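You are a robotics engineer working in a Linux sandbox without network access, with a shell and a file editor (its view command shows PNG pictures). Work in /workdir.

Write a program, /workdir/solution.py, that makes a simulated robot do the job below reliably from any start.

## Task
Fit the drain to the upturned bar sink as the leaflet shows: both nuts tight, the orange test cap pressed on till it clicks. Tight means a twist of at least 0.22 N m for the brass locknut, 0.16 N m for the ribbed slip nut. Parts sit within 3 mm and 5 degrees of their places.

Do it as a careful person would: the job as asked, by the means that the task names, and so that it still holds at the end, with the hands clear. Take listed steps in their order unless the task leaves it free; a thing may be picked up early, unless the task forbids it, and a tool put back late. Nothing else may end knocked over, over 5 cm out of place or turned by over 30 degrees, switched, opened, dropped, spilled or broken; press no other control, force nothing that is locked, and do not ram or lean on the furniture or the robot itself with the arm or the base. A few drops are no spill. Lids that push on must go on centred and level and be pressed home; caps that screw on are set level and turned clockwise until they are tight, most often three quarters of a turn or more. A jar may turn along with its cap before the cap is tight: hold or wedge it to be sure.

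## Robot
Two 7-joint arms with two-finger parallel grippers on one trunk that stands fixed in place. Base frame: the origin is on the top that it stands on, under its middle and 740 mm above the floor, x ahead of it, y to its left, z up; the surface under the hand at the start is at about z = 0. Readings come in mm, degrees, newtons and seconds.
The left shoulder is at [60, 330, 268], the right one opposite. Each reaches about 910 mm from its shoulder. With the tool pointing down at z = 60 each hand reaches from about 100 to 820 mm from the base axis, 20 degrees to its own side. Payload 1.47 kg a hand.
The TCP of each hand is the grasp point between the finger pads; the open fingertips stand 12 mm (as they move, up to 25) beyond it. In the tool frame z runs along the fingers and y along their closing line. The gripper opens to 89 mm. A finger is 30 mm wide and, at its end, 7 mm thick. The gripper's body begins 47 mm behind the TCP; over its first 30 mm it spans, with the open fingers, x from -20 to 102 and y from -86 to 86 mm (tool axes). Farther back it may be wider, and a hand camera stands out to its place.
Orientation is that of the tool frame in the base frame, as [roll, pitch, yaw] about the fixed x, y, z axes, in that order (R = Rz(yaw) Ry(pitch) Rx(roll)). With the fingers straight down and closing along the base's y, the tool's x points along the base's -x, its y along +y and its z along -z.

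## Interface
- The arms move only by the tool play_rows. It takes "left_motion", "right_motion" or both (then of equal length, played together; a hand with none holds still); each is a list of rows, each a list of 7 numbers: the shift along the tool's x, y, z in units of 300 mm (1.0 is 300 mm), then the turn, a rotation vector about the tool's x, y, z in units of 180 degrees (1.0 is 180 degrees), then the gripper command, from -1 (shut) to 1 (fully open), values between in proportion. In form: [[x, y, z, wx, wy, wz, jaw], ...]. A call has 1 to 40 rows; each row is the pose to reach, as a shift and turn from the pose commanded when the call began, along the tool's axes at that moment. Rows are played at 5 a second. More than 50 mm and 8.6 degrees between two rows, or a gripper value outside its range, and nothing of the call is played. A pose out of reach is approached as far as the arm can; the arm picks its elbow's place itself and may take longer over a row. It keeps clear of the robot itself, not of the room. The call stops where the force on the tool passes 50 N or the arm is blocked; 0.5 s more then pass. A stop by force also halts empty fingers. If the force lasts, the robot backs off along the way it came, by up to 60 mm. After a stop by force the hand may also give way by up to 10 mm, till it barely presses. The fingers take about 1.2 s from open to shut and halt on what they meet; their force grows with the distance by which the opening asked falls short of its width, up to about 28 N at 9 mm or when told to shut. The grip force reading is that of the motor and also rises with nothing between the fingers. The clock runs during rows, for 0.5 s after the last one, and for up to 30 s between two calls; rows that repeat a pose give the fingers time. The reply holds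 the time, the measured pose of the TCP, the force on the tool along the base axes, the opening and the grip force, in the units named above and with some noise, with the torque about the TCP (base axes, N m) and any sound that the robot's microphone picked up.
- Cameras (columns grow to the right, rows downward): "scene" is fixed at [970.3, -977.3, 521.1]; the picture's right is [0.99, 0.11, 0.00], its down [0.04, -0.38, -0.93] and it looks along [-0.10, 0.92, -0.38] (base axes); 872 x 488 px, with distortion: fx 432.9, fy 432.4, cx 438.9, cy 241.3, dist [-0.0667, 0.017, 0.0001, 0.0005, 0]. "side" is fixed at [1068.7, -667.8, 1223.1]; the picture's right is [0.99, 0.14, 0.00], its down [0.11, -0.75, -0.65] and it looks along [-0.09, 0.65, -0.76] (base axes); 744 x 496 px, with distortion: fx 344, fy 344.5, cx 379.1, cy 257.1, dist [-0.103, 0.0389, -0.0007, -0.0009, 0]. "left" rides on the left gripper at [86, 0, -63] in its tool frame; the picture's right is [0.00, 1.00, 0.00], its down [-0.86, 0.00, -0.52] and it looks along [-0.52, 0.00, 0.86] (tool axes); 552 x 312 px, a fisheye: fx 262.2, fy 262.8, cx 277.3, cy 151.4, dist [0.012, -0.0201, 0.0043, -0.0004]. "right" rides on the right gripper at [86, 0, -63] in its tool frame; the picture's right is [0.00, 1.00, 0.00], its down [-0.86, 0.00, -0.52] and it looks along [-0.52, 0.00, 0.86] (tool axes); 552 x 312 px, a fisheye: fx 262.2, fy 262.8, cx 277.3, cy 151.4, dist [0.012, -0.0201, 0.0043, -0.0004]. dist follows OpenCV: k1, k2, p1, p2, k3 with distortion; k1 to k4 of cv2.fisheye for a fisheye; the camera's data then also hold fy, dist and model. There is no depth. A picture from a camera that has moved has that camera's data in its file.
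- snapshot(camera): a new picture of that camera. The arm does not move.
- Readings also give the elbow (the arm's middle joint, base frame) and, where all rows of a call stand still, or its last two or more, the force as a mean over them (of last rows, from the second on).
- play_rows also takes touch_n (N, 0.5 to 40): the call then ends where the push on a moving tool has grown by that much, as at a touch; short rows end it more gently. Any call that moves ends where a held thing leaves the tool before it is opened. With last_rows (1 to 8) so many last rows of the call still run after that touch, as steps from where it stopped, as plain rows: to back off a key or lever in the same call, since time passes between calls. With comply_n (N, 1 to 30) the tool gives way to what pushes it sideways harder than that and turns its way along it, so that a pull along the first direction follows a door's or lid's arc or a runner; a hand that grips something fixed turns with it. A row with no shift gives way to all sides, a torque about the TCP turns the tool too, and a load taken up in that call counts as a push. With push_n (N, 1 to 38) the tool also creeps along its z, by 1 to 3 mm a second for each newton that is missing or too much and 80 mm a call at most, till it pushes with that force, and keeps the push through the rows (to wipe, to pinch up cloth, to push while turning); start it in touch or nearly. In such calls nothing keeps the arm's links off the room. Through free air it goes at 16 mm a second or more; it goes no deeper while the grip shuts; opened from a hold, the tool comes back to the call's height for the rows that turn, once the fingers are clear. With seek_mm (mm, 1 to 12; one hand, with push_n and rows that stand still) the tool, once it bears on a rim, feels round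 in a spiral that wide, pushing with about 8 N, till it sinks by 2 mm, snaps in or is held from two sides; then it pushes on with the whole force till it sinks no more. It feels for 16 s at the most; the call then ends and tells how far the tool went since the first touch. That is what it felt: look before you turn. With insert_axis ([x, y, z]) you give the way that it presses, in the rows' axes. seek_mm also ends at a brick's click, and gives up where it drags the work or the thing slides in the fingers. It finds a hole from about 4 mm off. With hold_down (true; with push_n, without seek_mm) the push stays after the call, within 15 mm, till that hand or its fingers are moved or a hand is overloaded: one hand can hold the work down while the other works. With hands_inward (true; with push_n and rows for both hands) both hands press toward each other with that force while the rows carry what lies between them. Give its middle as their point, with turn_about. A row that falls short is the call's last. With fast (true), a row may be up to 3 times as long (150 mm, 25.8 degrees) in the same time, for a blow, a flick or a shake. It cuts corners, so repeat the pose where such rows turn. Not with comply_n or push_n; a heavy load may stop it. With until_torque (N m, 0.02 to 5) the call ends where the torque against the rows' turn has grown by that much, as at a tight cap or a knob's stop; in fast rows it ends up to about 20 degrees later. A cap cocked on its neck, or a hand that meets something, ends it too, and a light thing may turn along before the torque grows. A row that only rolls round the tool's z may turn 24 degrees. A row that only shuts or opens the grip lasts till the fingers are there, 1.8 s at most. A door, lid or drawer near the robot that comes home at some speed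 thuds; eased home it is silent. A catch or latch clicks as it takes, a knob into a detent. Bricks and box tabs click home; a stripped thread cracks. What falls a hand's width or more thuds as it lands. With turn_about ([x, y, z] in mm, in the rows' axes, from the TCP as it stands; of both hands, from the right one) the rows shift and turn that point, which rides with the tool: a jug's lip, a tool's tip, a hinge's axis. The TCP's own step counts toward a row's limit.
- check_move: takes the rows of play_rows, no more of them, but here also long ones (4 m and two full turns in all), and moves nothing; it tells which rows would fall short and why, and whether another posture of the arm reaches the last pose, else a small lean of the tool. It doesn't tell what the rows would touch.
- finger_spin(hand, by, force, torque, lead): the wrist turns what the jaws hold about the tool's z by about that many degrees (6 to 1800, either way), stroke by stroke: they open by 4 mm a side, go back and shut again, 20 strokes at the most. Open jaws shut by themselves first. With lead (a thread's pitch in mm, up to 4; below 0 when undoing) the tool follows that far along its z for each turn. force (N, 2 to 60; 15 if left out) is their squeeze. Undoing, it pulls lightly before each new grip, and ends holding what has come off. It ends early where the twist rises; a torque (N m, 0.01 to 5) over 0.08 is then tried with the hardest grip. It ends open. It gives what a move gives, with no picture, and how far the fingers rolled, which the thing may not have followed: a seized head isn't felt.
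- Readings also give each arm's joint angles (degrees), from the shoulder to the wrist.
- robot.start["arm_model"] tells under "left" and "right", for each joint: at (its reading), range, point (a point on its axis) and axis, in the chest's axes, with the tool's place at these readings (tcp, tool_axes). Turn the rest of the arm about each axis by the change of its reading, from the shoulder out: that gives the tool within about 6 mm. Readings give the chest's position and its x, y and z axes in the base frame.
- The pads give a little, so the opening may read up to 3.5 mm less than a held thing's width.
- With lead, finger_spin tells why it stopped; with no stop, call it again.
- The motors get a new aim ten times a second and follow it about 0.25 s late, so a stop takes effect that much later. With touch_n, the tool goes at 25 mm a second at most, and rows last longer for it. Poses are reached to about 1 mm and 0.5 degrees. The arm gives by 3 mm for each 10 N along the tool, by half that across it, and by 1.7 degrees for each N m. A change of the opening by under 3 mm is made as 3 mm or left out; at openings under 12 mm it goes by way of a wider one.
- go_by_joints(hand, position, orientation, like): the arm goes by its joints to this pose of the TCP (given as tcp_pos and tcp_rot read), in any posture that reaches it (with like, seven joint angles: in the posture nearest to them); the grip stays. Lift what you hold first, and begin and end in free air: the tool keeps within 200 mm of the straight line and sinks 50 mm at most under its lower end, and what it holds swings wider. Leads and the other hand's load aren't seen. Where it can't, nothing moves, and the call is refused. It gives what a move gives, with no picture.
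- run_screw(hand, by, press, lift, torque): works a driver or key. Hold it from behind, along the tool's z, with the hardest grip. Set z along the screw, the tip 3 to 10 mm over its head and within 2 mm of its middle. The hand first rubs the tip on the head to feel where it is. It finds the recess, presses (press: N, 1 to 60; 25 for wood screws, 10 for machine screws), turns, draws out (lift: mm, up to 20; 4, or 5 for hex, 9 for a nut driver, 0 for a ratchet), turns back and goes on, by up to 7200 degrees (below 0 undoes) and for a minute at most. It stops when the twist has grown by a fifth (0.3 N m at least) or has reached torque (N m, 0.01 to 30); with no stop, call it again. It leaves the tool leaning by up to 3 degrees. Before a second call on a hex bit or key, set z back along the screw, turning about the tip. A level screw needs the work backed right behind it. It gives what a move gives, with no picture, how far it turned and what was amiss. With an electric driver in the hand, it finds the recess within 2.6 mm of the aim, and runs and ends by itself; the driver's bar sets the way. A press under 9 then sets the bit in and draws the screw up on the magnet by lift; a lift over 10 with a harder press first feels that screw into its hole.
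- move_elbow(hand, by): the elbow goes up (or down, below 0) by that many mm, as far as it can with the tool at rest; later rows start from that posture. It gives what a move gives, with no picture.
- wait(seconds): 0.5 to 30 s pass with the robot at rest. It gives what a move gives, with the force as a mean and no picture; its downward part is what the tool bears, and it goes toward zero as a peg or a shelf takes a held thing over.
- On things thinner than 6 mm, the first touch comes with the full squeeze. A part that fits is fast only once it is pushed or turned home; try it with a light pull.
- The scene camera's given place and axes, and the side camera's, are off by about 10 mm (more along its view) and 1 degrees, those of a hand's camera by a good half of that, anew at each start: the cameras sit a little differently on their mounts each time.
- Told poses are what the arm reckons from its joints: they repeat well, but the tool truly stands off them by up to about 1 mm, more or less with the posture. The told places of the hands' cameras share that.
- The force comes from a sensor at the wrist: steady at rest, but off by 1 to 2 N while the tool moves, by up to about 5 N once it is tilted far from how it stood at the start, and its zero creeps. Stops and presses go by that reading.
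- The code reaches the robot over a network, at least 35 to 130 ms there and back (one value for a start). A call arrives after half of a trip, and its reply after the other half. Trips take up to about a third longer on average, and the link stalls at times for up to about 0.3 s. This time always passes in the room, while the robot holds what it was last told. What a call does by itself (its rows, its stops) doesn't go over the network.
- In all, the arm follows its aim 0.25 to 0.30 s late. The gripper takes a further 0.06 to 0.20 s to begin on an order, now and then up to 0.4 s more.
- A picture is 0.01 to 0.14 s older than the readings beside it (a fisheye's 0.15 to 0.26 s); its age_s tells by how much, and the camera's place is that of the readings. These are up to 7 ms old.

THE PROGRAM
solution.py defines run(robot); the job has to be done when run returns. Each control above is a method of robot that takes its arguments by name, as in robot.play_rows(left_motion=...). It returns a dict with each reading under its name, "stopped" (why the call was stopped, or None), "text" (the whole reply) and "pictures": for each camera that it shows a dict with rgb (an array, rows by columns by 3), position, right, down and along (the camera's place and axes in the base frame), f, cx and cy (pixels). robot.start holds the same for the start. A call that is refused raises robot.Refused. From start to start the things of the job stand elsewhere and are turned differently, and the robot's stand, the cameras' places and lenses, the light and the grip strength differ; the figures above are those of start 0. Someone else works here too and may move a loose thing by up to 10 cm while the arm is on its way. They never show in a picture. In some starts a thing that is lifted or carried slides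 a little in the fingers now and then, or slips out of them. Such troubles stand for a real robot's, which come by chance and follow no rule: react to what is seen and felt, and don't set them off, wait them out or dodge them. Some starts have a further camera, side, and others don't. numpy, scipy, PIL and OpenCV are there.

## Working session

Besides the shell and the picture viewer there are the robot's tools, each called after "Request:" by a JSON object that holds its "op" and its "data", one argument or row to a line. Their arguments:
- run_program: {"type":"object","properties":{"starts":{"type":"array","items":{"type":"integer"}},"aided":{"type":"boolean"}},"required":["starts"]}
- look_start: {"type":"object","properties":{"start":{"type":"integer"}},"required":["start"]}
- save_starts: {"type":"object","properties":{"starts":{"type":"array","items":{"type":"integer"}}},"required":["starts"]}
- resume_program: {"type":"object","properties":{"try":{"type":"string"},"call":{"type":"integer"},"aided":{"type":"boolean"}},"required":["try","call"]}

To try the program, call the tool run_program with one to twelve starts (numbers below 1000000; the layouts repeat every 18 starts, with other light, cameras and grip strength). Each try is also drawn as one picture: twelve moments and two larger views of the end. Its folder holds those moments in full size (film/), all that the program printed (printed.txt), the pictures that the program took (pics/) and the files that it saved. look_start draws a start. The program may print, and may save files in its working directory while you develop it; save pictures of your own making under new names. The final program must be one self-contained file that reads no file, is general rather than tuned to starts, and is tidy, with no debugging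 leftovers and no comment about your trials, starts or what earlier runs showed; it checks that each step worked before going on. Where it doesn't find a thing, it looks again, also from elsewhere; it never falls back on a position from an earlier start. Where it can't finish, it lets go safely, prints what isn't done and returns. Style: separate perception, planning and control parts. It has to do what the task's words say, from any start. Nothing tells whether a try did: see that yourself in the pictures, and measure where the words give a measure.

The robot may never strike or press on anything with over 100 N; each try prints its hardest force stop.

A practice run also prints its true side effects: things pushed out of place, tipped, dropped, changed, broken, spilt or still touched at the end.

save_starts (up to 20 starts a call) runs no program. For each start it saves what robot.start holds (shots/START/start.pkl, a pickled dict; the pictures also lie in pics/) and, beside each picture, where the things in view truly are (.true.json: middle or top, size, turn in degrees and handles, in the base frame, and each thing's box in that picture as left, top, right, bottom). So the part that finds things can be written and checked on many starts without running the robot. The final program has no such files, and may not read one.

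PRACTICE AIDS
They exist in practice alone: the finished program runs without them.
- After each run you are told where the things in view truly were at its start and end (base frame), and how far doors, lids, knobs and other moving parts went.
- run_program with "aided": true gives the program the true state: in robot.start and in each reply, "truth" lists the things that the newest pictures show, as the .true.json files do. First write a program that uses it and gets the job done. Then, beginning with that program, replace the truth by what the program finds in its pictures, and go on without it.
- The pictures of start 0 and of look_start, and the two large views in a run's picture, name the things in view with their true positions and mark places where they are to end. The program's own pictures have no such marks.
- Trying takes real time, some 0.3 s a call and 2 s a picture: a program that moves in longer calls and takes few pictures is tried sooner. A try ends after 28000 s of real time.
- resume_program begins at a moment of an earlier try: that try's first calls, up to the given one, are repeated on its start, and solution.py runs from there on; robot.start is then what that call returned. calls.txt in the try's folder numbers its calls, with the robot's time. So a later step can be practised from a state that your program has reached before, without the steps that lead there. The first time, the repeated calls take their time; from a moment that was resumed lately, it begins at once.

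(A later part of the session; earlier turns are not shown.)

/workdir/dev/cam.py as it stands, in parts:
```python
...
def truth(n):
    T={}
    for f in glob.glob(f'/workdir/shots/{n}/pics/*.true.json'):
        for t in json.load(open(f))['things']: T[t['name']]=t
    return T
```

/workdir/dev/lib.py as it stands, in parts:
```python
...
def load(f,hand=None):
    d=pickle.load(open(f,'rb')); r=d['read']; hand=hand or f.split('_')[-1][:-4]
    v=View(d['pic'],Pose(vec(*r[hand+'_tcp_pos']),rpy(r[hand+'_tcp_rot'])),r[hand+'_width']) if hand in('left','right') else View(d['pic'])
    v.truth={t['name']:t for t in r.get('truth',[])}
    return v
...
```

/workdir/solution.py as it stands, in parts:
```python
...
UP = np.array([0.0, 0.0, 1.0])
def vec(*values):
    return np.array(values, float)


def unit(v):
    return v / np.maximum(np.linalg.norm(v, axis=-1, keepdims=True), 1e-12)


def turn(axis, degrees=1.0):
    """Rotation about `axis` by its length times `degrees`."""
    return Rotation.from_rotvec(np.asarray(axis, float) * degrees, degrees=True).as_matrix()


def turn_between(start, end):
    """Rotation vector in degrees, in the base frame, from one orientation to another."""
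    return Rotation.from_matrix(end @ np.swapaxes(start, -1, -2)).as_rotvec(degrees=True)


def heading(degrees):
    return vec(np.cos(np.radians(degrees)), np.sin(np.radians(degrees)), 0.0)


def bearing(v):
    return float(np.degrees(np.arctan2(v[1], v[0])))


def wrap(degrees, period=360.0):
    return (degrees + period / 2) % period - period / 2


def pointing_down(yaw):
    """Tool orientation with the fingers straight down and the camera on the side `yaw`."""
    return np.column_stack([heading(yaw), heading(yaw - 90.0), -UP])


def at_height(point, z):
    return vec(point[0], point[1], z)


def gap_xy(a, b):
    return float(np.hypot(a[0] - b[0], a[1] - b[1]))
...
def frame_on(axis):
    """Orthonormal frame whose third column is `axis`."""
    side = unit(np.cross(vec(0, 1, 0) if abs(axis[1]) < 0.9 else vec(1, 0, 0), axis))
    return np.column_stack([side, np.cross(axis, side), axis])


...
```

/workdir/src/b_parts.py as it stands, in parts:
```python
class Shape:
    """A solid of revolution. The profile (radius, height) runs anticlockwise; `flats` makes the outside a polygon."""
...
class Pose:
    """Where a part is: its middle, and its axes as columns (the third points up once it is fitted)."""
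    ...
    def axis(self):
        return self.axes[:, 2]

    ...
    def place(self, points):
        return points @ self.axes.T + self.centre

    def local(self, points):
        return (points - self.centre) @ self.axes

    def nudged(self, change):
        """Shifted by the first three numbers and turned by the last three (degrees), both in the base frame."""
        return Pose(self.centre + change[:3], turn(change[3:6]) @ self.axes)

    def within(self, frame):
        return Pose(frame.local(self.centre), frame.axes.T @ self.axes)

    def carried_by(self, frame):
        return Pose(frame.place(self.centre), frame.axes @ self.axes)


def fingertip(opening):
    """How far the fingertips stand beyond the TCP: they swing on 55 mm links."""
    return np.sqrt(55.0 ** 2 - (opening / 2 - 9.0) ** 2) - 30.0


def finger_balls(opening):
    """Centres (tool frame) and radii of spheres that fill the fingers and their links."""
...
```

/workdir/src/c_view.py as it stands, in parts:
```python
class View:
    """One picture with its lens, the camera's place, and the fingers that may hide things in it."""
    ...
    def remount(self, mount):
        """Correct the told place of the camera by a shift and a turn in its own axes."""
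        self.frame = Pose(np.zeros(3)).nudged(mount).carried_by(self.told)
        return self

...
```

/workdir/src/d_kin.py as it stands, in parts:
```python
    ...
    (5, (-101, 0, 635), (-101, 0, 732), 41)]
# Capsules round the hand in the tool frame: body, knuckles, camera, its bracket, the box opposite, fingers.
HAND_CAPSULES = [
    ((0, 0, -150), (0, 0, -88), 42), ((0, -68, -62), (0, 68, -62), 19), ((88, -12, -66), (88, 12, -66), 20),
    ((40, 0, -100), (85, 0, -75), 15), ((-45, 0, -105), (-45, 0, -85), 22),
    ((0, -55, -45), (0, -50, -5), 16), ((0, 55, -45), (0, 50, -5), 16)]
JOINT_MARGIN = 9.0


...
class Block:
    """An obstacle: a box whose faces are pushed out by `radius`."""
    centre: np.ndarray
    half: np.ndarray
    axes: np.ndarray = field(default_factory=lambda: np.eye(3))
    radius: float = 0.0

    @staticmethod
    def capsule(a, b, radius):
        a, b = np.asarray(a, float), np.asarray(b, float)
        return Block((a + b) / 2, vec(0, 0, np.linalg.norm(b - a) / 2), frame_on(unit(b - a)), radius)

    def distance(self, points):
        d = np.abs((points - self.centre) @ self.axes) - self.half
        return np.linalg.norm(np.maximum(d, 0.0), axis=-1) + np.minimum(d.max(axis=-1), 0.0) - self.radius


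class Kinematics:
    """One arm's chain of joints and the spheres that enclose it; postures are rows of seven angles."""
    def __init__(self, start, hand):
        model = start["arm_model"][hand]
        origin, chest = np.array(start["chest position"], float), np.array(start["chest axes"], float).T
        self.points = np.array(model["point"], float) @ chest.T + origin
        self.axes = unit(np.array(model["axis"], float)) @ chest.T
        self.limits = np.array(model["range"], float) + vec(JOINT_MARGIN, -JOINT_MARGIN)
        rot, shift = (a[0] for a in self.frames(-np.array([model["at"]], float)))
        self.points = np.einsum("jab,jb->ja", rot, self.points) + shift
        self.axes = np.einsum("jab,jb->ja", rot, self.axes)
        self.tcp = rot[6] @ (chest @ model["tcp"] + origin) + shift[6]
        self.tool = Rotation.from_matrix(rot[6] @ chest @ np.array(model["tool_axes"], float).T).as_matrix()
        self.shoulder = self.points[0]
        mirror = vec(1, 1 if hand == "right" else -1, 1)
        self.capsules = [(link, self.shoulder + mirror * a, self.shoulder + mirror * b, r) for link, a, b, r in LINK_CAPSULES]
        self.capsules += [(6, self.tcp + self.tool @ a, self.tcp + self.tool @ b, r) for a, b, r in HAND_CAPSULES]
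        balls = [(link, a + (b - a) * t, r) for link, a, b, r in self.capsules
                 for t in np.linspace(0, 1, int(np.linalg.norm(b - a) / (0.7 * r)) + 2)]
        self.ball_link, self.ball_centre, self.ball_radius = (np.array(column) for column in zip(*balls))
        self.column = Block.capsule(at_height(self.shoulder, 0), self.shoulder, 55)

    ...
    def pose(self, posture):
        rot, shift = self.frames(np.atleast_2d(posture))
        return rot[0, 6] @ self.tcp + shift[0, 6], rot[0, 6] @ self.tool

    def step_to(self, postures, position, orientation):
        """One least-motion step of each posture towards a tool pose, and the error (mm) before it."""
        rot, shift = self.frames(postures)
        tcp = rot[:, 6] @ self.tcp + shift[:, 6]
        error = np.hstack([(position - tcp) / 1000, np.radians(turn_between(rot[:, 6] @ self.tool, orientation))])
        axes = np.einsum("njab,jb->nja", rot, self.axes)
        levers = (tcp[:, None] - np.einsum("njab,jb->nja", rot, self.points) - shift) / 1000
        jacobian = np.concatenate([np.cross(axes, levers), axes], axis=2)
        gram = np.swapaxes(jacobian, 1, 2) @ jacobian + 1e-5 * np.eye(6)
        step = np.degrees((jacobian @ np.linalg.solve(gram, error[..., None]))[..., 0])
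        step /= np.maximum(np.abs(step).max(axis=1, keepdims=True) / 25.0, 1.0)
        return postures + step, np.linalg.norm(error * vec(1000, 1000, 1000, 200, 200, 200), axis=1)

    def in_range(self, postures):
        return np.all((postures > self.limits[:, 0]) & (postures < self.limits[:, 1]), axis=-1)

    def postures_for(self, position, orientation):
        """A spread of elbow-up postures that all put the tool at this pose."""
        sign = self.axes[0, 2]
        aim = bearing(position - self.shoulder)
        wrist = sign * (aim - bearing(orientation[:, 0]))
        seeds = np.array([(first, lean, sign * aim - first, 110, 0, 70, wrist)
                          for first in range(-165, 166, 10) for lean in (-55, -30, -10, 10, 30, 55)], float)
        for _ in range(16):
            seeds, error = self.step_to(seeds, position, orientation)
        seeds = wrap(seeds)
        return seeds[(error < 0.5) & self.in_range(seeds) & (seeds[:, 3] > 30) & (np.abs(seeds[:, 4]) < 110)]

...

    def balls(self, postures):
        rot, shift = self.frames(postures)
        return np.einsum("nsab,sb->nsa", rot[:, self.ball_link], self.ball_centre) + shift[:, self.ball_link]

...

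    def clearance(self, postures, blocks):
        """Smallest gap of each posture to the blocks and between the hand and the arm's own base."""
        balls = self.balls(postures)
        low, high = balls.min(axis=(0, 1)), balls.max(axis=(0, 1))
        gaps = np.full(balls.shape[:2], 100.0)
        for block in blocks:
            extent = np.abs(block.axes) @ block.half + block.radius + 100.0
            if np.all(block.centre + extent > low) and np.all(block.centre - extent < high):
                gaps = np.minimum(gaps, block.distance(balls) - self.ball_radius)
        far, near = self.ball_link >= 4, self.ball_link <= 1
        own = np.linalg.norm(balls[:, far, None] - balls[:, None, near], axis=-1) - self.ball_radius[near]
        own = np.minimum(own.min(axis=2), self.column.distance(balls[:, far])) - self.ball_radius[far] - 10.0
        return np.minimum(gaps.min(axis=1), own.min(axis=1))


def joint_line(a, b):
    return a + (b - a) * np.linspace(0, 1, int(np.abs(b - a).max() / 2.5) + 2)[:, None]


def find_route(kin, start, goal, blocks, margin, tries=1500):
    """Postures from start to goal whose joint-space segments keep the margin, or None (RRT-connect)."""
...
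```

View /workdir/pics/m.png

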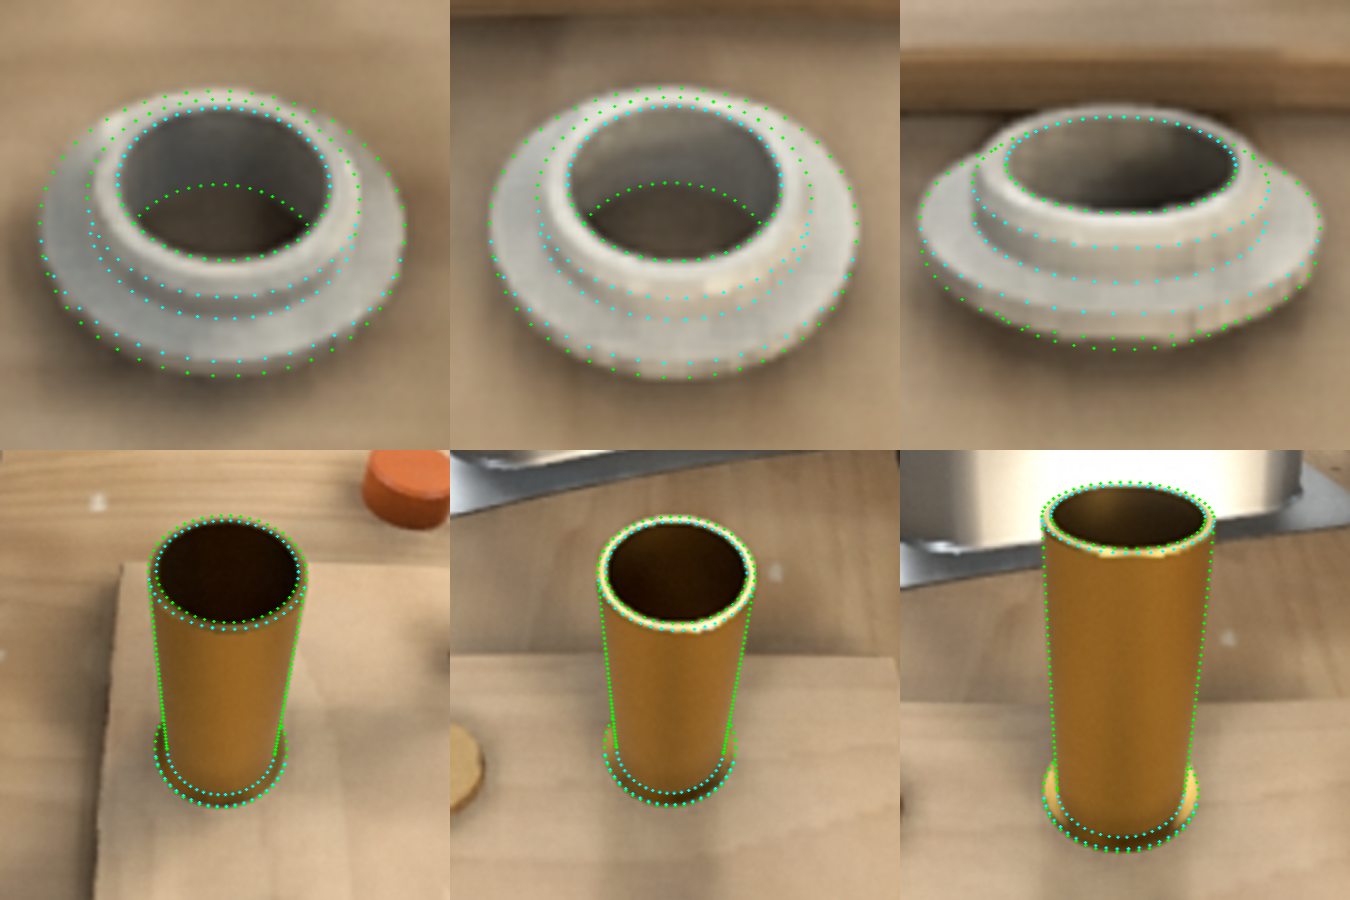

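```bash
cd /workdir; cat >> src/b_parts.py <<'E'


def ring_shape(inner, outer, height, flats=0):
    return Shape([(inner, -height / 2), (outer, -height / 2), (outer, height / 2), (inner, height / 2)], flats)


@dataclass(eq=False)
class Part:
    name: str
    shape: Shape
    colour: str
    width: float      # across the fingers
    band: float       # height of the place where the pads hold it, from its middle
    overlap: tuple    # how far the fingertips reach past that place: wanted, and at least
    seat: float       # height of its middle above the bench once it is fitted
    squeeze: float = 0.0  # opening asked of the fingers


SPIGOT = Shape([(15.1, -40), (22.5, -40), (22.5, -24.3), (17.5, -20.5), (17.5, -11.5), (19.4, -11.5), (19.4, 0), (15.1, 0)])
SPIGOT_TOP, BOWL_TOP, BOWL_HALF, RIM_HALF = 140.0, 100.0, 115.0, 135.0
GASKET = Part("rubber gasket", ring_shape(23.6, 29.8, 4), "black", 60, 0, (7.5, 1.0), 102.0, squeeze=39.0)
FRICTION_RING = Part("friction ring", ring_shape(23.5, 29.8, 2), "red", 60, 0, (4.0, 0.0), 105.0)
LOCKNUT = Part("locknut", ring_shape(23.0, 28.5, 11, flats=8), "brass", 57, 0, (4.5, 0.0), 111.5)
WASHER = Part("tailpiece washer", Shape([
    (10.7, -6.25), (13.6, -6.25), (13.6, -1.25), (19, -1.25), (19, 1.25), (13.6, 1.25), (13.6, 4.6), (12.1, 6.5), (10.7, 6.5)]),
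    "white", 38, 0, (3.5, 0.5), 141.25)
TAILPIECE = Part("tailpiece", Shape([(14.2, -37.5), (19, -37.5), (19, -36.2), (15.8, -36.2), (15.8, 37.5), (14.2, 37.5)]),
                 "brass", 32, 20, (14.0, 4.0), 180.0)
SLIP_NUT = Part("slip nut", Shape([(21.8, -8.5), (24.6, -8.5), (24.6, 8.5), (17, 8.5), (17, 5.6), (21.8, 5.6)]),
                "white", 50, 0, (5.5, -1.0), 138.0)
CAP = Part("test cap", Shape([(16.5, -10), (20, -10), (20, 10), (0, 10), (0, 7.5), (16.5, 7.5)]), "orange", 40, 0, (6.0, -2.0), 210.0)
PARTS = [GASKET, FRICTION_RING, LOCKNUT, WASHER, TAILPIECE, SLIP_NUT, CAP]
E
python3 - <<'E'
s=open('/workdir/src/d_kin.py').read()
s=s.replace('''# Capsules round the hand in the tool frame: body, knuckles, camera, its bracket, the box opposite, fingers.
HAND_CAPSULES = [
    ((0, 0, -150), (0, 0, -88), 42), ((0, -68, -62), (0, 68, -62), 19), ((88, -12, -66), (88, 12, -66), 20),
    ((40, 0, -100), (85, 0, -75), 15), ((-45, 0, -105), (-45, 0, -85), 22),
    ((0, -55, -45), (0, -50, -5), 16), ((0, 55, -45), (0, 50, -5), 16)]
JOINT_MARGIN = 9.0
''','''# Capsules round the hand in the tool frame: body, knuckles, camera, its bracket, the box opposite.
HAND_CAPSULES = [
    ((0, 0, -150), (0, 0, -88), 42), ((0, -68, -62), (0, 68, -62), 19), ((88, -12, -66), (88, 12, -66), 20),
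    ((40, 0, -100), (85, 0, -75), 15), ((-45, 0, -105), (-45, 0, -85), 22)]
# Capsules round the open fingers and what they may hold; these count only on the way through free air.
FINGER_CAPSULES = [((0, -55, -45), (0, -48, 8), 16), ((0, 55, -45), (0, 48, 8), 16), ((0, 0, 10), (0, 0, 30), 32)]
JOINT_MARGIN = 9.0


def balls_along(a, b, radius):
    return np.linspace(a, b, int(np.linalg.norm(np.subtract(b, a)) / (0.7 * radius)) + 2)
''')
s=s.replace('''    """An obstacle: a box whose faces are pushed out by `radius`."""''','''    """An obstacle: a box, or an upright cylinder in that box, whose faces are pushed out by `radius`."""''')
s=s.replace('''    radius: float = 0.0

''','''    radius: float = 0.0
    cylinder: bool = False

''')
s=s.replace('''        d = np.abs((points - self.centre) @ self.axes) - self.half
''','''        local = np.abs((points - self.centre) @ self.axes)
        if self.cylinder:
            local[..., :2] = np.linalg.norm(local[..., :2], axis=-1, keepdims=True) * vec(1, 0)
        d = local - self.half
''')
s=s.replace('''        self.capsules += [(6, self.tcp + self.tool @ a, self.tcp + self.tool @ b, r) for a, b, r in HAND_CAPSULES]
        balls = [(link, a + (b - a) * t, r) for link, a, b, r in self.capsules
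                 for t in np.linspace(0, 1, int(np.linalg.norm(b - a) / (0.7 * r)) + 2)]
        self.ball_link, self.ball_centre, self.ball_radius = (np.array(column) for column in zip(*balls))
''','''        self.capsules += [(6, self.tcp + self.tool @ a, self.tcp + self.tool @ b, r) for a, b, r in HAND_CAPSULES + FINGER_CAPSULES]
        balls = [(link, centre, r) for link, a, b, r in self.capsules for centre in balls_along(a, b, r)]
        self.ball_link, self.ball_centre, self.ball_radius = (np.array(column) for column in zip(*balls))
        self.finger_ball_count = sum(len(balls_along(*capsule)) for capsule in FINGER_CAPSULES)
''')
s=s.replace('''        return rot[0, 6] @ self.tcp + shift[0, 6], rot[0, 6] @ self.tool
''','''        return Pose(rot[0, 6] @ self.tcp + shift[0, 6], rot[0, 6] @ self.tool)
''')
s=s.replace('def step_to(self, postures, position, orientation):','def step_to(self, postures, tool):')
s=s.replace('[(position - tcp) / 1000, np.radians(turn_between(rot[:, 6] @ self.tool, orientation))]','[(tool.centre - tcp) / 1000, np.radians(turn_between(rot[:, 6] @ self.tool, tool.axes))]')
i=s.index('    def postures_for'); j=s.index('    def balls(')
s=s[:i]+'''    def may_reach(self, tool):
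        return np.linalg.norm(tool.centre - 269 * tool.axis - self.shoulder) < 725

    def postures_for(self, tool):
        """A spread of elbow-up postures that all put the tool at this pose."""
        sign = self.axes[0, 2]
        aim = bearing(tool.centre - 269 * tool.axis - self.shoulder)
        wrist = wrap(sign * (aim - bearing(np.cross(tool.axes[:, 1], -UP))))
        seeds = np.array([(first, lean, wrap(sign * aim - first), 110, 0, 70, wrist)
                          for first in range(-165, 166, 15) for lean in (-45, -15, 15, 45)], float)
        for _ in range(14):
            seeds, error = self.step_to(seeds, tool)
        seeds = wrap(seeds)
        seeds = seeds[(error < 0.5) & self.in_range(seeds) & (seeds[:, 3] > 30) & (np.abs(seeds[:, 4]) < 120)]
        return seeds[np.unique(np.round(seeds[:, :3] / 7), axis=0, return_index=True)[1]]

    def follow(self, postures, start, end):
        """The postures (steps by starts by joints) that rows between two poses lead through, and which arrive."""
        trail, good = [], np.ones(len(postures), bool)
        for tool in poses_between(start, end, 25, 10):
            for _ in range(3):
                postures, error = self.step_to(postures, tool)
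            good &= (error < 1.0) & np.all((postures > self.limits[:, 0] - 4) & (postures < self.limits[:, 1] + 4), axis=1)
            trail.append(postures)
        return np.array(trail), good

'''+s[j:]
i=s.index('    def clearance'); j=s.index('def joint_line')
s=s[:i]+'''    def clearance(self, postures, blocks, fingers=True):
        """Smallest gap of each posture to the blocks and between the hand and the arm's own base."""
        used = slice(None if fingers else -self.finger_ball_count)
        balls, radii, links = self.balls(postures)[:, used], self.ball_radius[used], self.ball_link[used]
        low, high = balls.min(axis=0), balls.max(axis=0)
        gaps = np.full(len(postures), 100.0)
        for block in blocks:
            extent = np.abs(block.axes) @ block.half + block.radius + 100.0
            close = np.all((block.centre + extent > low) & (block.centre - extent < high), axis=1)
            if close.any():
                gaps = np.minimum(gaps, (block.distance(balls[:, close]) - radii[close]).min(axis=1))
        far, near = links >= 4, links <= 1
        own = np.linalg.norm(balls[:, far, None] - balls[:, None, near], axis=-1) - radii[near]
        own = np.minimum(own.min(axis=2), self.column.distance(balls[:, far])) - radii[far] - 10.0
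        return np.minimum(gaps, own.min(axis=1))


def poses_between(start, end, step, degrees):
    """Evenly spaced tool poses after `start` up to `end`, on a straight line."""
    change = np.concatenate([end.centre - start.centre, turn_between(start.axes, end.axes)])
    count = int(max(np.linalg.norm(change[:3]) / step, np.linalg.norm(change[3:]) / degrees)) + 1
    return [start.nudged(change * (i + 1) / count) for i in range(count)]


'''+s[j:]
open('/workdir/src/d_kin.py','w').write(s)
s=open('/workdir/src/b_parts.py').read()
s=s.replace('''    def within(self, frame):''','''    def raised(self, height):
        return Pose(self.centre + height * UP, self.axes)

    def drawn_back(self, distance):
        return Pose(self.centre - distance * self.axis, self.axes)

    def within(self, frame):''')
open('/workdir/src/b_parts.py','w').write(s)
E
cat > src/e_plan.py <<'E'


class Setback(Exception):
    """A step did not work out; it may be tried again."""


LEAFLET_HALF, LEAFLET_HEIGHT, LEAFLET_BACK, LEAFLET_FRONT = 210.0, 265.0, -83.0, 96.0


def leaflet_face(leaflet):
    """Frame at the middle of the leaflet's top edge: y along that edge, z down the slope."""
    down = unit(vec(LEAFLET_FRONT - LEAFLET_BACK, 0, -LEAFLET_HEIGHT))
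    return Pose(vec(LEAFLET_BACK, 0, LEAFLET_HEIGHT), frame_on(down)).carried_by(leaflet)


def bounds(shape, pose, radius=0.0):
    half = vec(shape.radius, shape.radius, (shape.high - shape.low) / 2)
    return Block(pose.place(vec(0, 0, (shape.high + shape.low) / 2)), half, pose.axes, radius, cylinder=True)


@dataclass
class Cell:
    """What has been seen of the workplace."""
    bench: Pose = None    # front left corner of the top; x points out at the front
    leaflet: Pose = None  # middle of its footprint; x points the way it faces
    sink: Pose = None     # middle of the spigot's top
    loose: dict = field(default_factory=dict)
    fitted: dict = field(default_factory=dict)
    rail_passed: bool = False

    def stack(self):
        """The spigot and what is on it, as (shape, pose), lowest first."""
        return [(SPIGOT, self.sink)] + [(part.shape, pose) for part, pose in self.fitted.items()]

    def stack_top(self):
        return max(pose.centre[2] + shape.high for shape, pose in self.stack())

    def rail(self, rise=0.0):
        """The rod that stands out from the stud behind the bench; with `rise`, also the air above it."""
        return Block(self.bench.place(vec(-710, -340, 458 + rise / 2)), vec(0, 190, rise / 2), self.bench.axes, 10.0)

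    def room_blocks(self):
        blocks = [Block.capsule((-30, 0, 80), (-175, 0, 700), 32)]
        if self.bench is not None:
            stud = Block(self.bench.place(vec(-700, 332, 500)), vec(50, 490, 1000), self.bench.axes)
            lamp = Block(self.bench.place(vec(-1095, -338, 400)), vec(90, 120, 400), self.bench.axes)
            blocks += [self.rail(300.0 * self.rail_passed), stud, lamp]
        return blocks

    def leaflet_blocks(self):
        if self.leaflet is None:
            return []
        face, length = leaflet_face(self.leaflet), np.hypot(LEAFLET_FRONT - LEAFLET_BACK, LEAFLET_HEIGHT)
        return [Block(face.place(vec(0, 0, length / 2)), vec(3, LEAFLET_HALF, length / 2), face.axes),
                Block(self.leaflet.place(vec(-35, 0, 50)), vec(60, LEAFLET_HALF, 50), self.leaflet.axes)]

    def bowl(self, margin=0.0):
        half = vec(BOWL_HALF - 20, BOWL_HALF - 20, BOWL_TOP - 20)
        return Block(at_height(self.sink.centre, 0), half, self.sink.axes, 20.0 + margin)

    def work_blocks(self, but=None):
        """The things on the bench, for the hand to keep off when it works among them."""
        return [self.bowl()] + [bounds(part.shape, pose) for part, pose in self.loose.items() if part is not but]

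    def air_blocks(self):
        """What is kept clear of on the way from one place to another."""
        if self.sink is None:
            return [Block(np.zeros(3), vec(2000, 2000, 150))]
        column = Block.capsule(at_height(self.sink.centre, 0), at_height(self.sink.centre, self.stack_top() - 20), 30)
        return [Block(np.zeros(3), vec(2000, 2000, 45)), self.bowl(15), column] + self.work_blocks()[1:]


def hand_gap(tool, opening, blocks):
    """Smallest gap between the hand, with the fingers this far open, and the blocks."""
    centres, radii = finger_balls(opening)
    for a, b, radius in HAND_CAPSULES:
        balls = balls_along(a, b, radius)
        centres, radii = np.vstack([centres, balls]), np.append(radii, [radius] * len(balls))
    return min((block.distance(tool.place(centres)) - radii).min() for block in blocks)


@dataclass
class Option:
    """One way to do a step: the first pose is reached through free air, the others by straight moves."""
    cost: float
    poses: list


@dataclass
class Plan:
    cost: float
    arm: object
    posture: np.ndarray
    option: Option


class Planner:
    """Chooses arm, posture and route so that nothing but the fingers comes near anything."""
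    SAFE_GAP, GOOD_GAP = 12.0, 40.0

    def __init__(self, cell, arms):
        self.cell, self.arms = cell, arms

    def blocks_for(self, arm, leaflet=True):
        others = [block for other in self.arms if other is not arm for block in other.kin.blocks(other.posture)]
        return self.cell.room_blocks() + others + (self.cell.leaflet_blocks() if leaflet else [])

    def gaps_along(self, arm, postures, poses, blocks):
        """For each posture at the first pose: the arm's least gap on straight moves through the rest."""
        gaps = arm.kin.clearance(postures, blocks, fingers=False)
        for start, end in zip(poses, poses[1:]):
            trail, good = arm.kin.follow(postures, start, end)
            along = arm.kin.clearance(trail.reshape(-1, 7), blocks, fingers=False).reshape(len(trail), -1)
            gaps, postures = np.where(good, np.minimum(gaps, along.min(axis=0)), -100.0), trail[-1]
        return gaps

    def rate(self, arm, option, blocks):
        """The best posture for an option, as a plan, or None."""
        if not all(arm.kin.may_reach(pose) for pose in option.poses):
            return None
        postures = arm.kin.postures_for(option.poses[0])
        if len(postures):
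            gaps = arm.kin.clearance(postures, blocks)
            postures = postures[gaps > self.SAFE_GAP]
        if not len(postures):
            return None
        gaps = self.gaps_along(arm, postures, option.poses, blocks)
        costs = (option.cost + 0.6 * np.maximum(self.GOOD_GAP - gaps, 0) + 0.1 * np.maximum(50 - postures[:, 3], 0)
                 + np.abs(postures - arm.posture) @ vec(0.03, 0.03, 0.02, 0.0, 0.02, 0.0, 0.01) + 0.03 * np.abs(postures[:, 4]))
        best = np.argmin(np.where(gaps > self.SAFE_GAP, costs, np.inf))
        return Plan(costs[best], arm, postures[best], option) if gaps[best] > self.SAFE_GAP else None

    def choose(self, options, arms, leaflet=True):
        """Workable plans, the best first. An arm that is in the way is expected to make room."""
        blocks = self.cell.room_blocks() + (self.cell.leaflet_blocks() if leaflet else [])
        plans = []
        for option in sorted(options, key=lambda o: o.cost):
            if len(plans) > 2 and option.cost + 3.0 > min(plan.cost for plan in plans):
                break
            for arm in arms:
                bases = [other.kin.column for other in self.arms if other is not arm]
                plans += filter(None, [self.rate(arm, option, blocks + bases)])
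        return sorted(plans, key=lambda plan: plan.cost)

    def route(self, arm, posture):
        blocks = self.blocks_for(arm) + self.cell.air_blocks()
        for margin, tries in ((30, 150), (20, 400), (12, 800), (7, 1500)):
            route = find_route(arm.kin, arm.posture, posture, blocks, margin, tries)
            if route:
                return route
        return None
E
cat > src/g_arm.py <<'E'


class Arm:
    """Control of one arm. It keeps the last readings and the pose that was last commanded."""

    def __init__(self, robot, readings, name):
        self.robot, self.readings, self.name = robot, readings, name
        self.kin = Kinematics(readings, name)
        self.aim, self.asked_opening = self.tool, self.opening
        self.mount = None
        self.heard = ""

    def reading(self, key):
        return np.array(self.readings[f"{self.name}_{key}"], float)

    @property
    def tool(self):
        return Pose(self.reading("tcp_pos"), Rotation.from_euler("xyz", self.reading("tcp_rot"), degrees=True).as_matrix())

    @property
    def posture(self):
        return self.reading("joint angles")

    @property
    def opening(self):
        return float(self.reading("width"))

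    def call(self, control, **arguments):
        reply = getattr(self.robot, control)(**arguments)
        self.readings.update(reply)
        self.heard = reply["text"]
        return reply["stopped"]

    def play(self, poses, **options):
        """Lead the tool through the poses, one a row. Returns why it stopped early, or None."""
        jaw = float(np.clip(self.asked_opening / 44.4 - 1, -1, 1))
        for first in range(0, len(poses), 40):
            steps = [pose.within(self.aim) for pose in poses[first:first + 40]]
            rows = [[*map(float, step.centre / 300), *map(float, turn_between(np.eye(3), step.axes) / 180), jaw] for step in steps]
            stopped = self.call("play_rows", **{f"{self.name}_motion": rows}, **options)
            self.aim = self.tool if stopped or "push_n" in options or "out of reach" in self.heard else poses[first:first + 40][-1]
            if stopped:
                return stopped
        return None

    def move(self, goal, step=25.0, **options):
        return self.play(poses_between(self.aim, goal, step, 8.0), **options)

    def settle(self, goal):
        """Move there, and work off what the arm falls short by."""
        self.move(goal)
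        for _ in range(4):
            miss = np.concatenate([goal.centre - self.tool.centre, turn_between(self.tool.axes, goal.axes)])
            if np.linalg.norm(miss[:3]) < 0.35:
                break
            self.move(self.aim.nudged(0.8 * miss))

    def grip(self, opening):
        self.asked_opening = opening
        self.play([self.aim])

    def go_by_joints(self, posture):
        goal = self.kin.pose(posture)
        angles = Rotation.from_matrix(goal.axes).as_euler("xyz", degrees=True)
        stopped = self.call("go_by_joints", hand=self.name, position=goal.centre.tolist(), orientation=angles.tolist(),
                            like=posture.tolist())
        self.aim = self.tool if stopped else goal
        return stopped

    def look(self):
        """A picture from the hand's camera, once the arm is at rest."""
        self.call("wait", seconds=0.5)
        view = View(self.robot.snapshot(camera=self.name)["pictures"][self.name], self.tool, self.opening)
        return view if self.mount is None else view.remount(self.mount)
E
cat > src/h_mover.py <<'E'


class Mover:
    """Carries out plans: whole-arm journeys, and short straight moves that are checked beforehand."""

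    def __init__(self, planner, refused):
        self.planner, self.cell, self.refused = planner, planner.cell, refused

    def start(self, options, arms, leaflet=True):
        """Bring one of the arms to the first pose of the best option that works out; returns that plan."""
        for plan in self.planner.choose(options, arms, leaflet)[:4]:
            self.make_room(plan)
            if self.travel(plan.arm, plan.posture) and self.is_clear(plan.arm, plan.option.poses, leaflet):
                return plan
        raise Setback("no safe way there was found")

    def is_clear(self, arm, poses, leaflet=True):
        blocks, posture = self.planner.blocks_for(arm, leaflet), arm.posture[None]
        now = arm.kin.clearance(posture, blocks, fingers=False)[0]
        return self.planner.gaps_along(arm, posture, [arm.tool, *poses], blocks)[0] > min(6.0, now - 2.0)

    def move(self, arm, goal, leaflet=True, **options):
        if not self.is_clear(arm, [goal], leaflet):
            raise Setback("the arm would come too near to something")
        return arm.move(goal, **options)

    def travel(self, arm, posture):
        """Go by joints along a planned route; it is planned anew where the arm strays from it."""
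        for _ in range(3):
            route = self.planner.route(arm, posture)
            if route is None:
                return False
            if all(self.follow_leg(arm, waypoint) for waypoint in route):
                return True
        return False

    def follow_leg(self, arm, waypoint):
        start = arm.posture
        count = int(np.abs(waypoint - start)[:6].max() / 40) + 1
        for posture in np.linspace(start, waypoint, count + 1)[1:]:
            try:
                stopped = arm.go_by_joints(posture)
            except self.refused:
                return False
            if stopped:
                raise Setback("the arm met something on its way")
            if np.abs(arm.posture - posture).max() > 12:
                return False
        return True

    def make_room(self, plan):
        """Send the other arm to rest if it is near where this plan leads."""
        for other in self.planner.arms:
            if other is not plan.arm:
                blocks = other.kin.blocks(other.posture)
                near = min(np.linalg.norm(pose.centre - other.tool.centre) for pose in plan.option.poses) < 250
                way = plan.arm.kin.clearance(joint_line(plan.arm.posture, plan.posture), blocks).min()
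                if near or way < 35 or self.planner.gaps_along(plan.arm, plan.posture[None], plan.option.poses, blocks)[0] < 35:
                    self.rest(other, plan.arm.kin.blocks(plan.posture))

    def rest(self, arm, keep_off=()):
        """Put an arm away to its own side."""
        side = np.sign(arm.kin.shoulder[1])
        blocks = self.cell.room_blocks() + self.cell.leaflet_blocks() + list(keep_off)
        plans = []
        for angle, reach in itertools.product((30, 10, 50, -10, -25), (480, 560)):
            tool = Pose(at_height(arm.kin.shoulder + reach * heading(side * angle), 300), pointing_down(side * angle))
            plans += filter(None, [self.planner.rate(arm, Option(0.2 * abs(angle - 30), [tool]), blocks)])
        return any(self.travel(arm, plan.posture) for plan in sorted(plans, key=lambda plan: plan.cost)[:3])
E
cat > src/f_grasp.py <<'E'


PRE_OPEN = 15.0
STANDOFFS = (115.0, 50.0)


def lowest_point(shape, pose):
    slope = np.hypot(*pose.axis[:2])
    return pose.centre[2] + np.min(shape.profile[:, 1] * pose.axis[2] - shape.profile[:, 0] * slope)


def floor_under(part, pose):
    """Height that the fingertips may go down to beside a part; the rings' rails stand 12 mm over their board."""
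    lowest = lowest_point(part.shape, pose)
    return min((0.0, 9.0, 21.0, BOWL_TOP), key=lambda level: abs(level - lowest)) if abs(lowest - 21) > 5 else 9.0


def grasp_pose(part, pose, axes):
    """Tool pose that holds the part with this orientation, and how far the fingertips then reach past its band."""
    band = pose.place(vec(0, 0, part.band))
    corner = 15.0 * abs(axes[2, 0]) + (part.width / 2 + 7) * abs(axes[2, 1])
    overlap = min(part.overlap[0], (band[2] - corner - floor_under(part, pose) - 1.0) / -axes[2, 2])
    return Pose(band - axes[:, 2] * (fingertip(part.squeeze or part.width) - overlap), axes), overlap


def grasp_orientations(part, pose, across):
    """Tool orientations whose closing line is square to the part's axis, each with what it costs.

    `across` is the bearing at which the fingers had best close, if there is one.
    """
    if pose.tilt > 60:
        side = unit(np.cross(UP, pose.axis))
        for lean, cost in ((50, 0), (58, 3), (42, 4), (68, 8)):
            down = turn(side, -lean) @ -pose.axis
            yield np.column_stack([np.cross(side, down), side, down]), cost
        return
    own_yaw = bearing(pose.axes[:, 0])
    if part.shape.flats:
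        yaws = own_yaw + 22.5 + np.arange(0, 360, 45)
    else:
        yaws = np.arange(0, 360, 15) + (across or 0.0)
    for yaw, lean in itertools.product(yaws, (0, 12, -12, 24, -24, 36, -36)):
        closing = unit(np.cross(-pose.axis, heading(yaw)))
        axes = np.column_stack([np.cross(closing, -pose.axis), closing, -pose.axis]) @ turn((0, lean, 0))
        askew = 0.0 if across is None else abs(wrap(yaw - 90 - across, 180))
        if axes[2, 2] < -0.72 and askew < 25:
            yield axes, 0.9 * abs(lean) + 0.3 * askew + 40 * abs(closing[2])


def grasp_options(cell, part, pose, across=None):
    blocks, options = cell.work_blocks(but=part), []
    for axes, cost in grasp_orientations(part, pose, across):
        tool, overlap = grasp_pose(part, pose, axes)
        poses = [tool.drawn_back(distance) for distance in STANDOFFS] + [tool]
        gap = min(hand_gap(at, part.width + PRE_OPEN, blocks) for at in (poses[1], tool.drawn_back(25), tool))
        if overlap >= part.overlap[1] and gap > 2:
            options.append(Option(cost + max(15 - gap, 0), poses))
    return options


def tool_holding(held, centre, yaw):
    """Tool pose that puts a part, held at `held` in the tool frame, upright at `centre`."""
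    upright = held.axis
    side = unit(np.cross(upright, vec(1, 0, 0)))
    axes = turn(UP, yaw) @ np.array([np.cross(side, upright), side, upright])
    return Pose(centre - axes @ held.centre, axes)
E
cat > dev/mk.sh <<'E'
#!/bin/bash
cat src/[a-y]_*.py "$@" > solution.py
E
cat > dev/aid2.py <<'E'


import pickle,time
np.set_printoptions(precision=1,suppress=True,linewidth=200)
DY={0:0,1:-8,2:52,3:0,4:0,5:-18,6:-8,7:22,8:-10,9:22,10:12,11:-18,12:72,13:42,14:52,15:-18,16:47}
NAMES={'rubber gasket':GASKET,'friction ring':FRICTION_RING,'brass locknut':LOCKNUT,'tailpiece washer':WASHER,'flanged tailpiece':TAILPIECE,'ribbed slip nut':SLIP_NUT,'test cap':CAP}
def true_cell(T,s):
    c=Cell(); L=T['leaflet']; S=T['upturned bar sink']
    c.leaflet=Pose(at_height(L['centre'],0),turn(UP,L['yaw']-90)); c.sink=Pose(at_height(S['centre'],140),turn(UP,S['yaw']))
    o,a=(vec(572,732,0),-42) if s==4 else (vec(588,712,0),-47) if s==17 else (vec(68,668+DY[s],0),0)
    c.bench=Pose(o+642*heading(a),turn(UP,a))
    for n,p in NAMES.items():
        if n in T:
            t=T[n]; po=Pose(vec(*t['centre']),turn(UP,t['yaw'])@turn((t['tilt'],0,0)))
            if gap_xy(po.centre,c.sink.centre)<10: c.fitted[p]=po
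            else: c.loose[p]=po
    return c
class Spy:
    """logs pictures with readings"""
    def __init__(s,robot): s.r=robot; s.Refused=robot.Refused; s.start=robot.start; s.last=dict(robot.start); s.n=0; s.T={t['name']:t for t in robot.start.get('truth',[])}; s.tag=''
    def __getattr__(s,name):
        def f(**k):
            r=getattr(s.r,name)(**k); s.last.update(r); s.T.update({t['name']:t for t in r.get('truth',[]) or []})
            if name=='snapshot':
                s.n+=1; cam=k['camera']
                pickle.dump({'pic':r['pictures'][cam],'tag':s.tag,'read':{a:b for a,b in s.last.items() if a!='pictures'}},open(f'p_{s.n:03d}_{cam}.pkl','wb'))
            else:
                ex=[l[:150] for l in r['text'].split('\n') if not l.startswith(('left_','right_','chest','time','taken')) and 'joints allow' not in l and 'so far' not in l and 'as much as was asked' not in l and 'amount asked' not in l]
                if ex: print('   text',name,r['time'],ex)
            return r
        return f
def state(a,tag=''):
    print(tag,a.readings['time'],a.tool.centre,a.reading('tcp_rot'),'F',a.reading('ft_force'),'T',a.readings[a.name+'_wrist_torque'],'w',a.opening,a.reading('finger_force'))
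E
python3 - <<'E'
import pickle
st=pickle.load(open('/workdir/shots/0/start.pkl','rb'))
open('/workdir/dev/aid2.py','a').write('ARM='+repr({k:st[k] for k in ('arm_model',)})+'\n')
E
cat > dev/t3.py <<'E'
exec(open('/workdir/dev/lib.py').read()); exec(open('/workdir/dev/aid2.py').read())
class FakeArm:
    def __init__(s,st,h): s.name=h; s.kin=Kinematics(st,h); s.posture=vec(*st[h+'_joint angles'])
    @property
    def tool(s): return s.kin.pose(s.posture)
if __name__=='__main__':
  for s in map(int,sys.argv[1:]):
    st=start(s); T=truth(s); c=true_cell(T,s); arms=[FakeArm(st,h) for h in('right','left')]; P=Planner(c,arms); c.rail_passed=True
    if s not in(4,17): arms[1].posture=vec(-130,-10,120,110,10,65,0)
    for part,po in c.loose.items():
        t=time.time(); ac=T['ring board']['yaw']-90 if part in PARTS[:3] else None
        o=grasp_options(c,part,po,ac); t1=time.time()-t; pl=P.choose(o,arms)
        if pl: p=pl[0]; print(s,part.name.ljust(17),len(o),'%.1fs %.1fs'%(t1,time.time()-t),p.arm.name,'cost %.0f/%.0f'%(p.cost,p.option.cost),'lean %.0f'%(180-p.option.poses[0].tilt),p.posture.round().astype(int))
        else: print(s,part.name,len(o),'NONE %.1f'%(time.time()-t))
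E
python3 dev/t3.py 0 1 4 14 17
```

```text
0 rubber gasket     39 0.1s 0.2s right cost 3/0 lean 0 [ 35  23 -27 102  12  58 -98]
0 friction ring     42 0.1s 0.2s right cost 2/0 lean 0 [  33    9  -31  120    6   52 -103]
0 locknut           27 0.0s 0.2s right cost 8/7 lean 0 [  31   -9  -19  138   -4   50 -110]
0 tailpiece washer  72 0.2s 0.9s left cost 9/0 lean 0 [-117  -16   94  130   20   51   -6]
0 tailpiece         168 0.2s 2.0s left cost 20/11 lean 12 [-67  22  80 114 -23  76   7]
0 slip nut          120 0.2s 0.3s left cost 3/0 lean 0 [-160  -32  142   95   22   60    5]
0 test cap          161 0.2s 2.8s left cost 27/22 lean 24 [-119  -18   97  128   20   76   -5]Traceback (most recent call last):
  File "/workdir/dev/t3.py", line 11, in <module>
    t=time.time(); ac=T['ring board']['yaw']-90 if part in PARTS[:3] else None
                      ~^^^^^^^^^^^^^^
KeyError: 'ring board'
```

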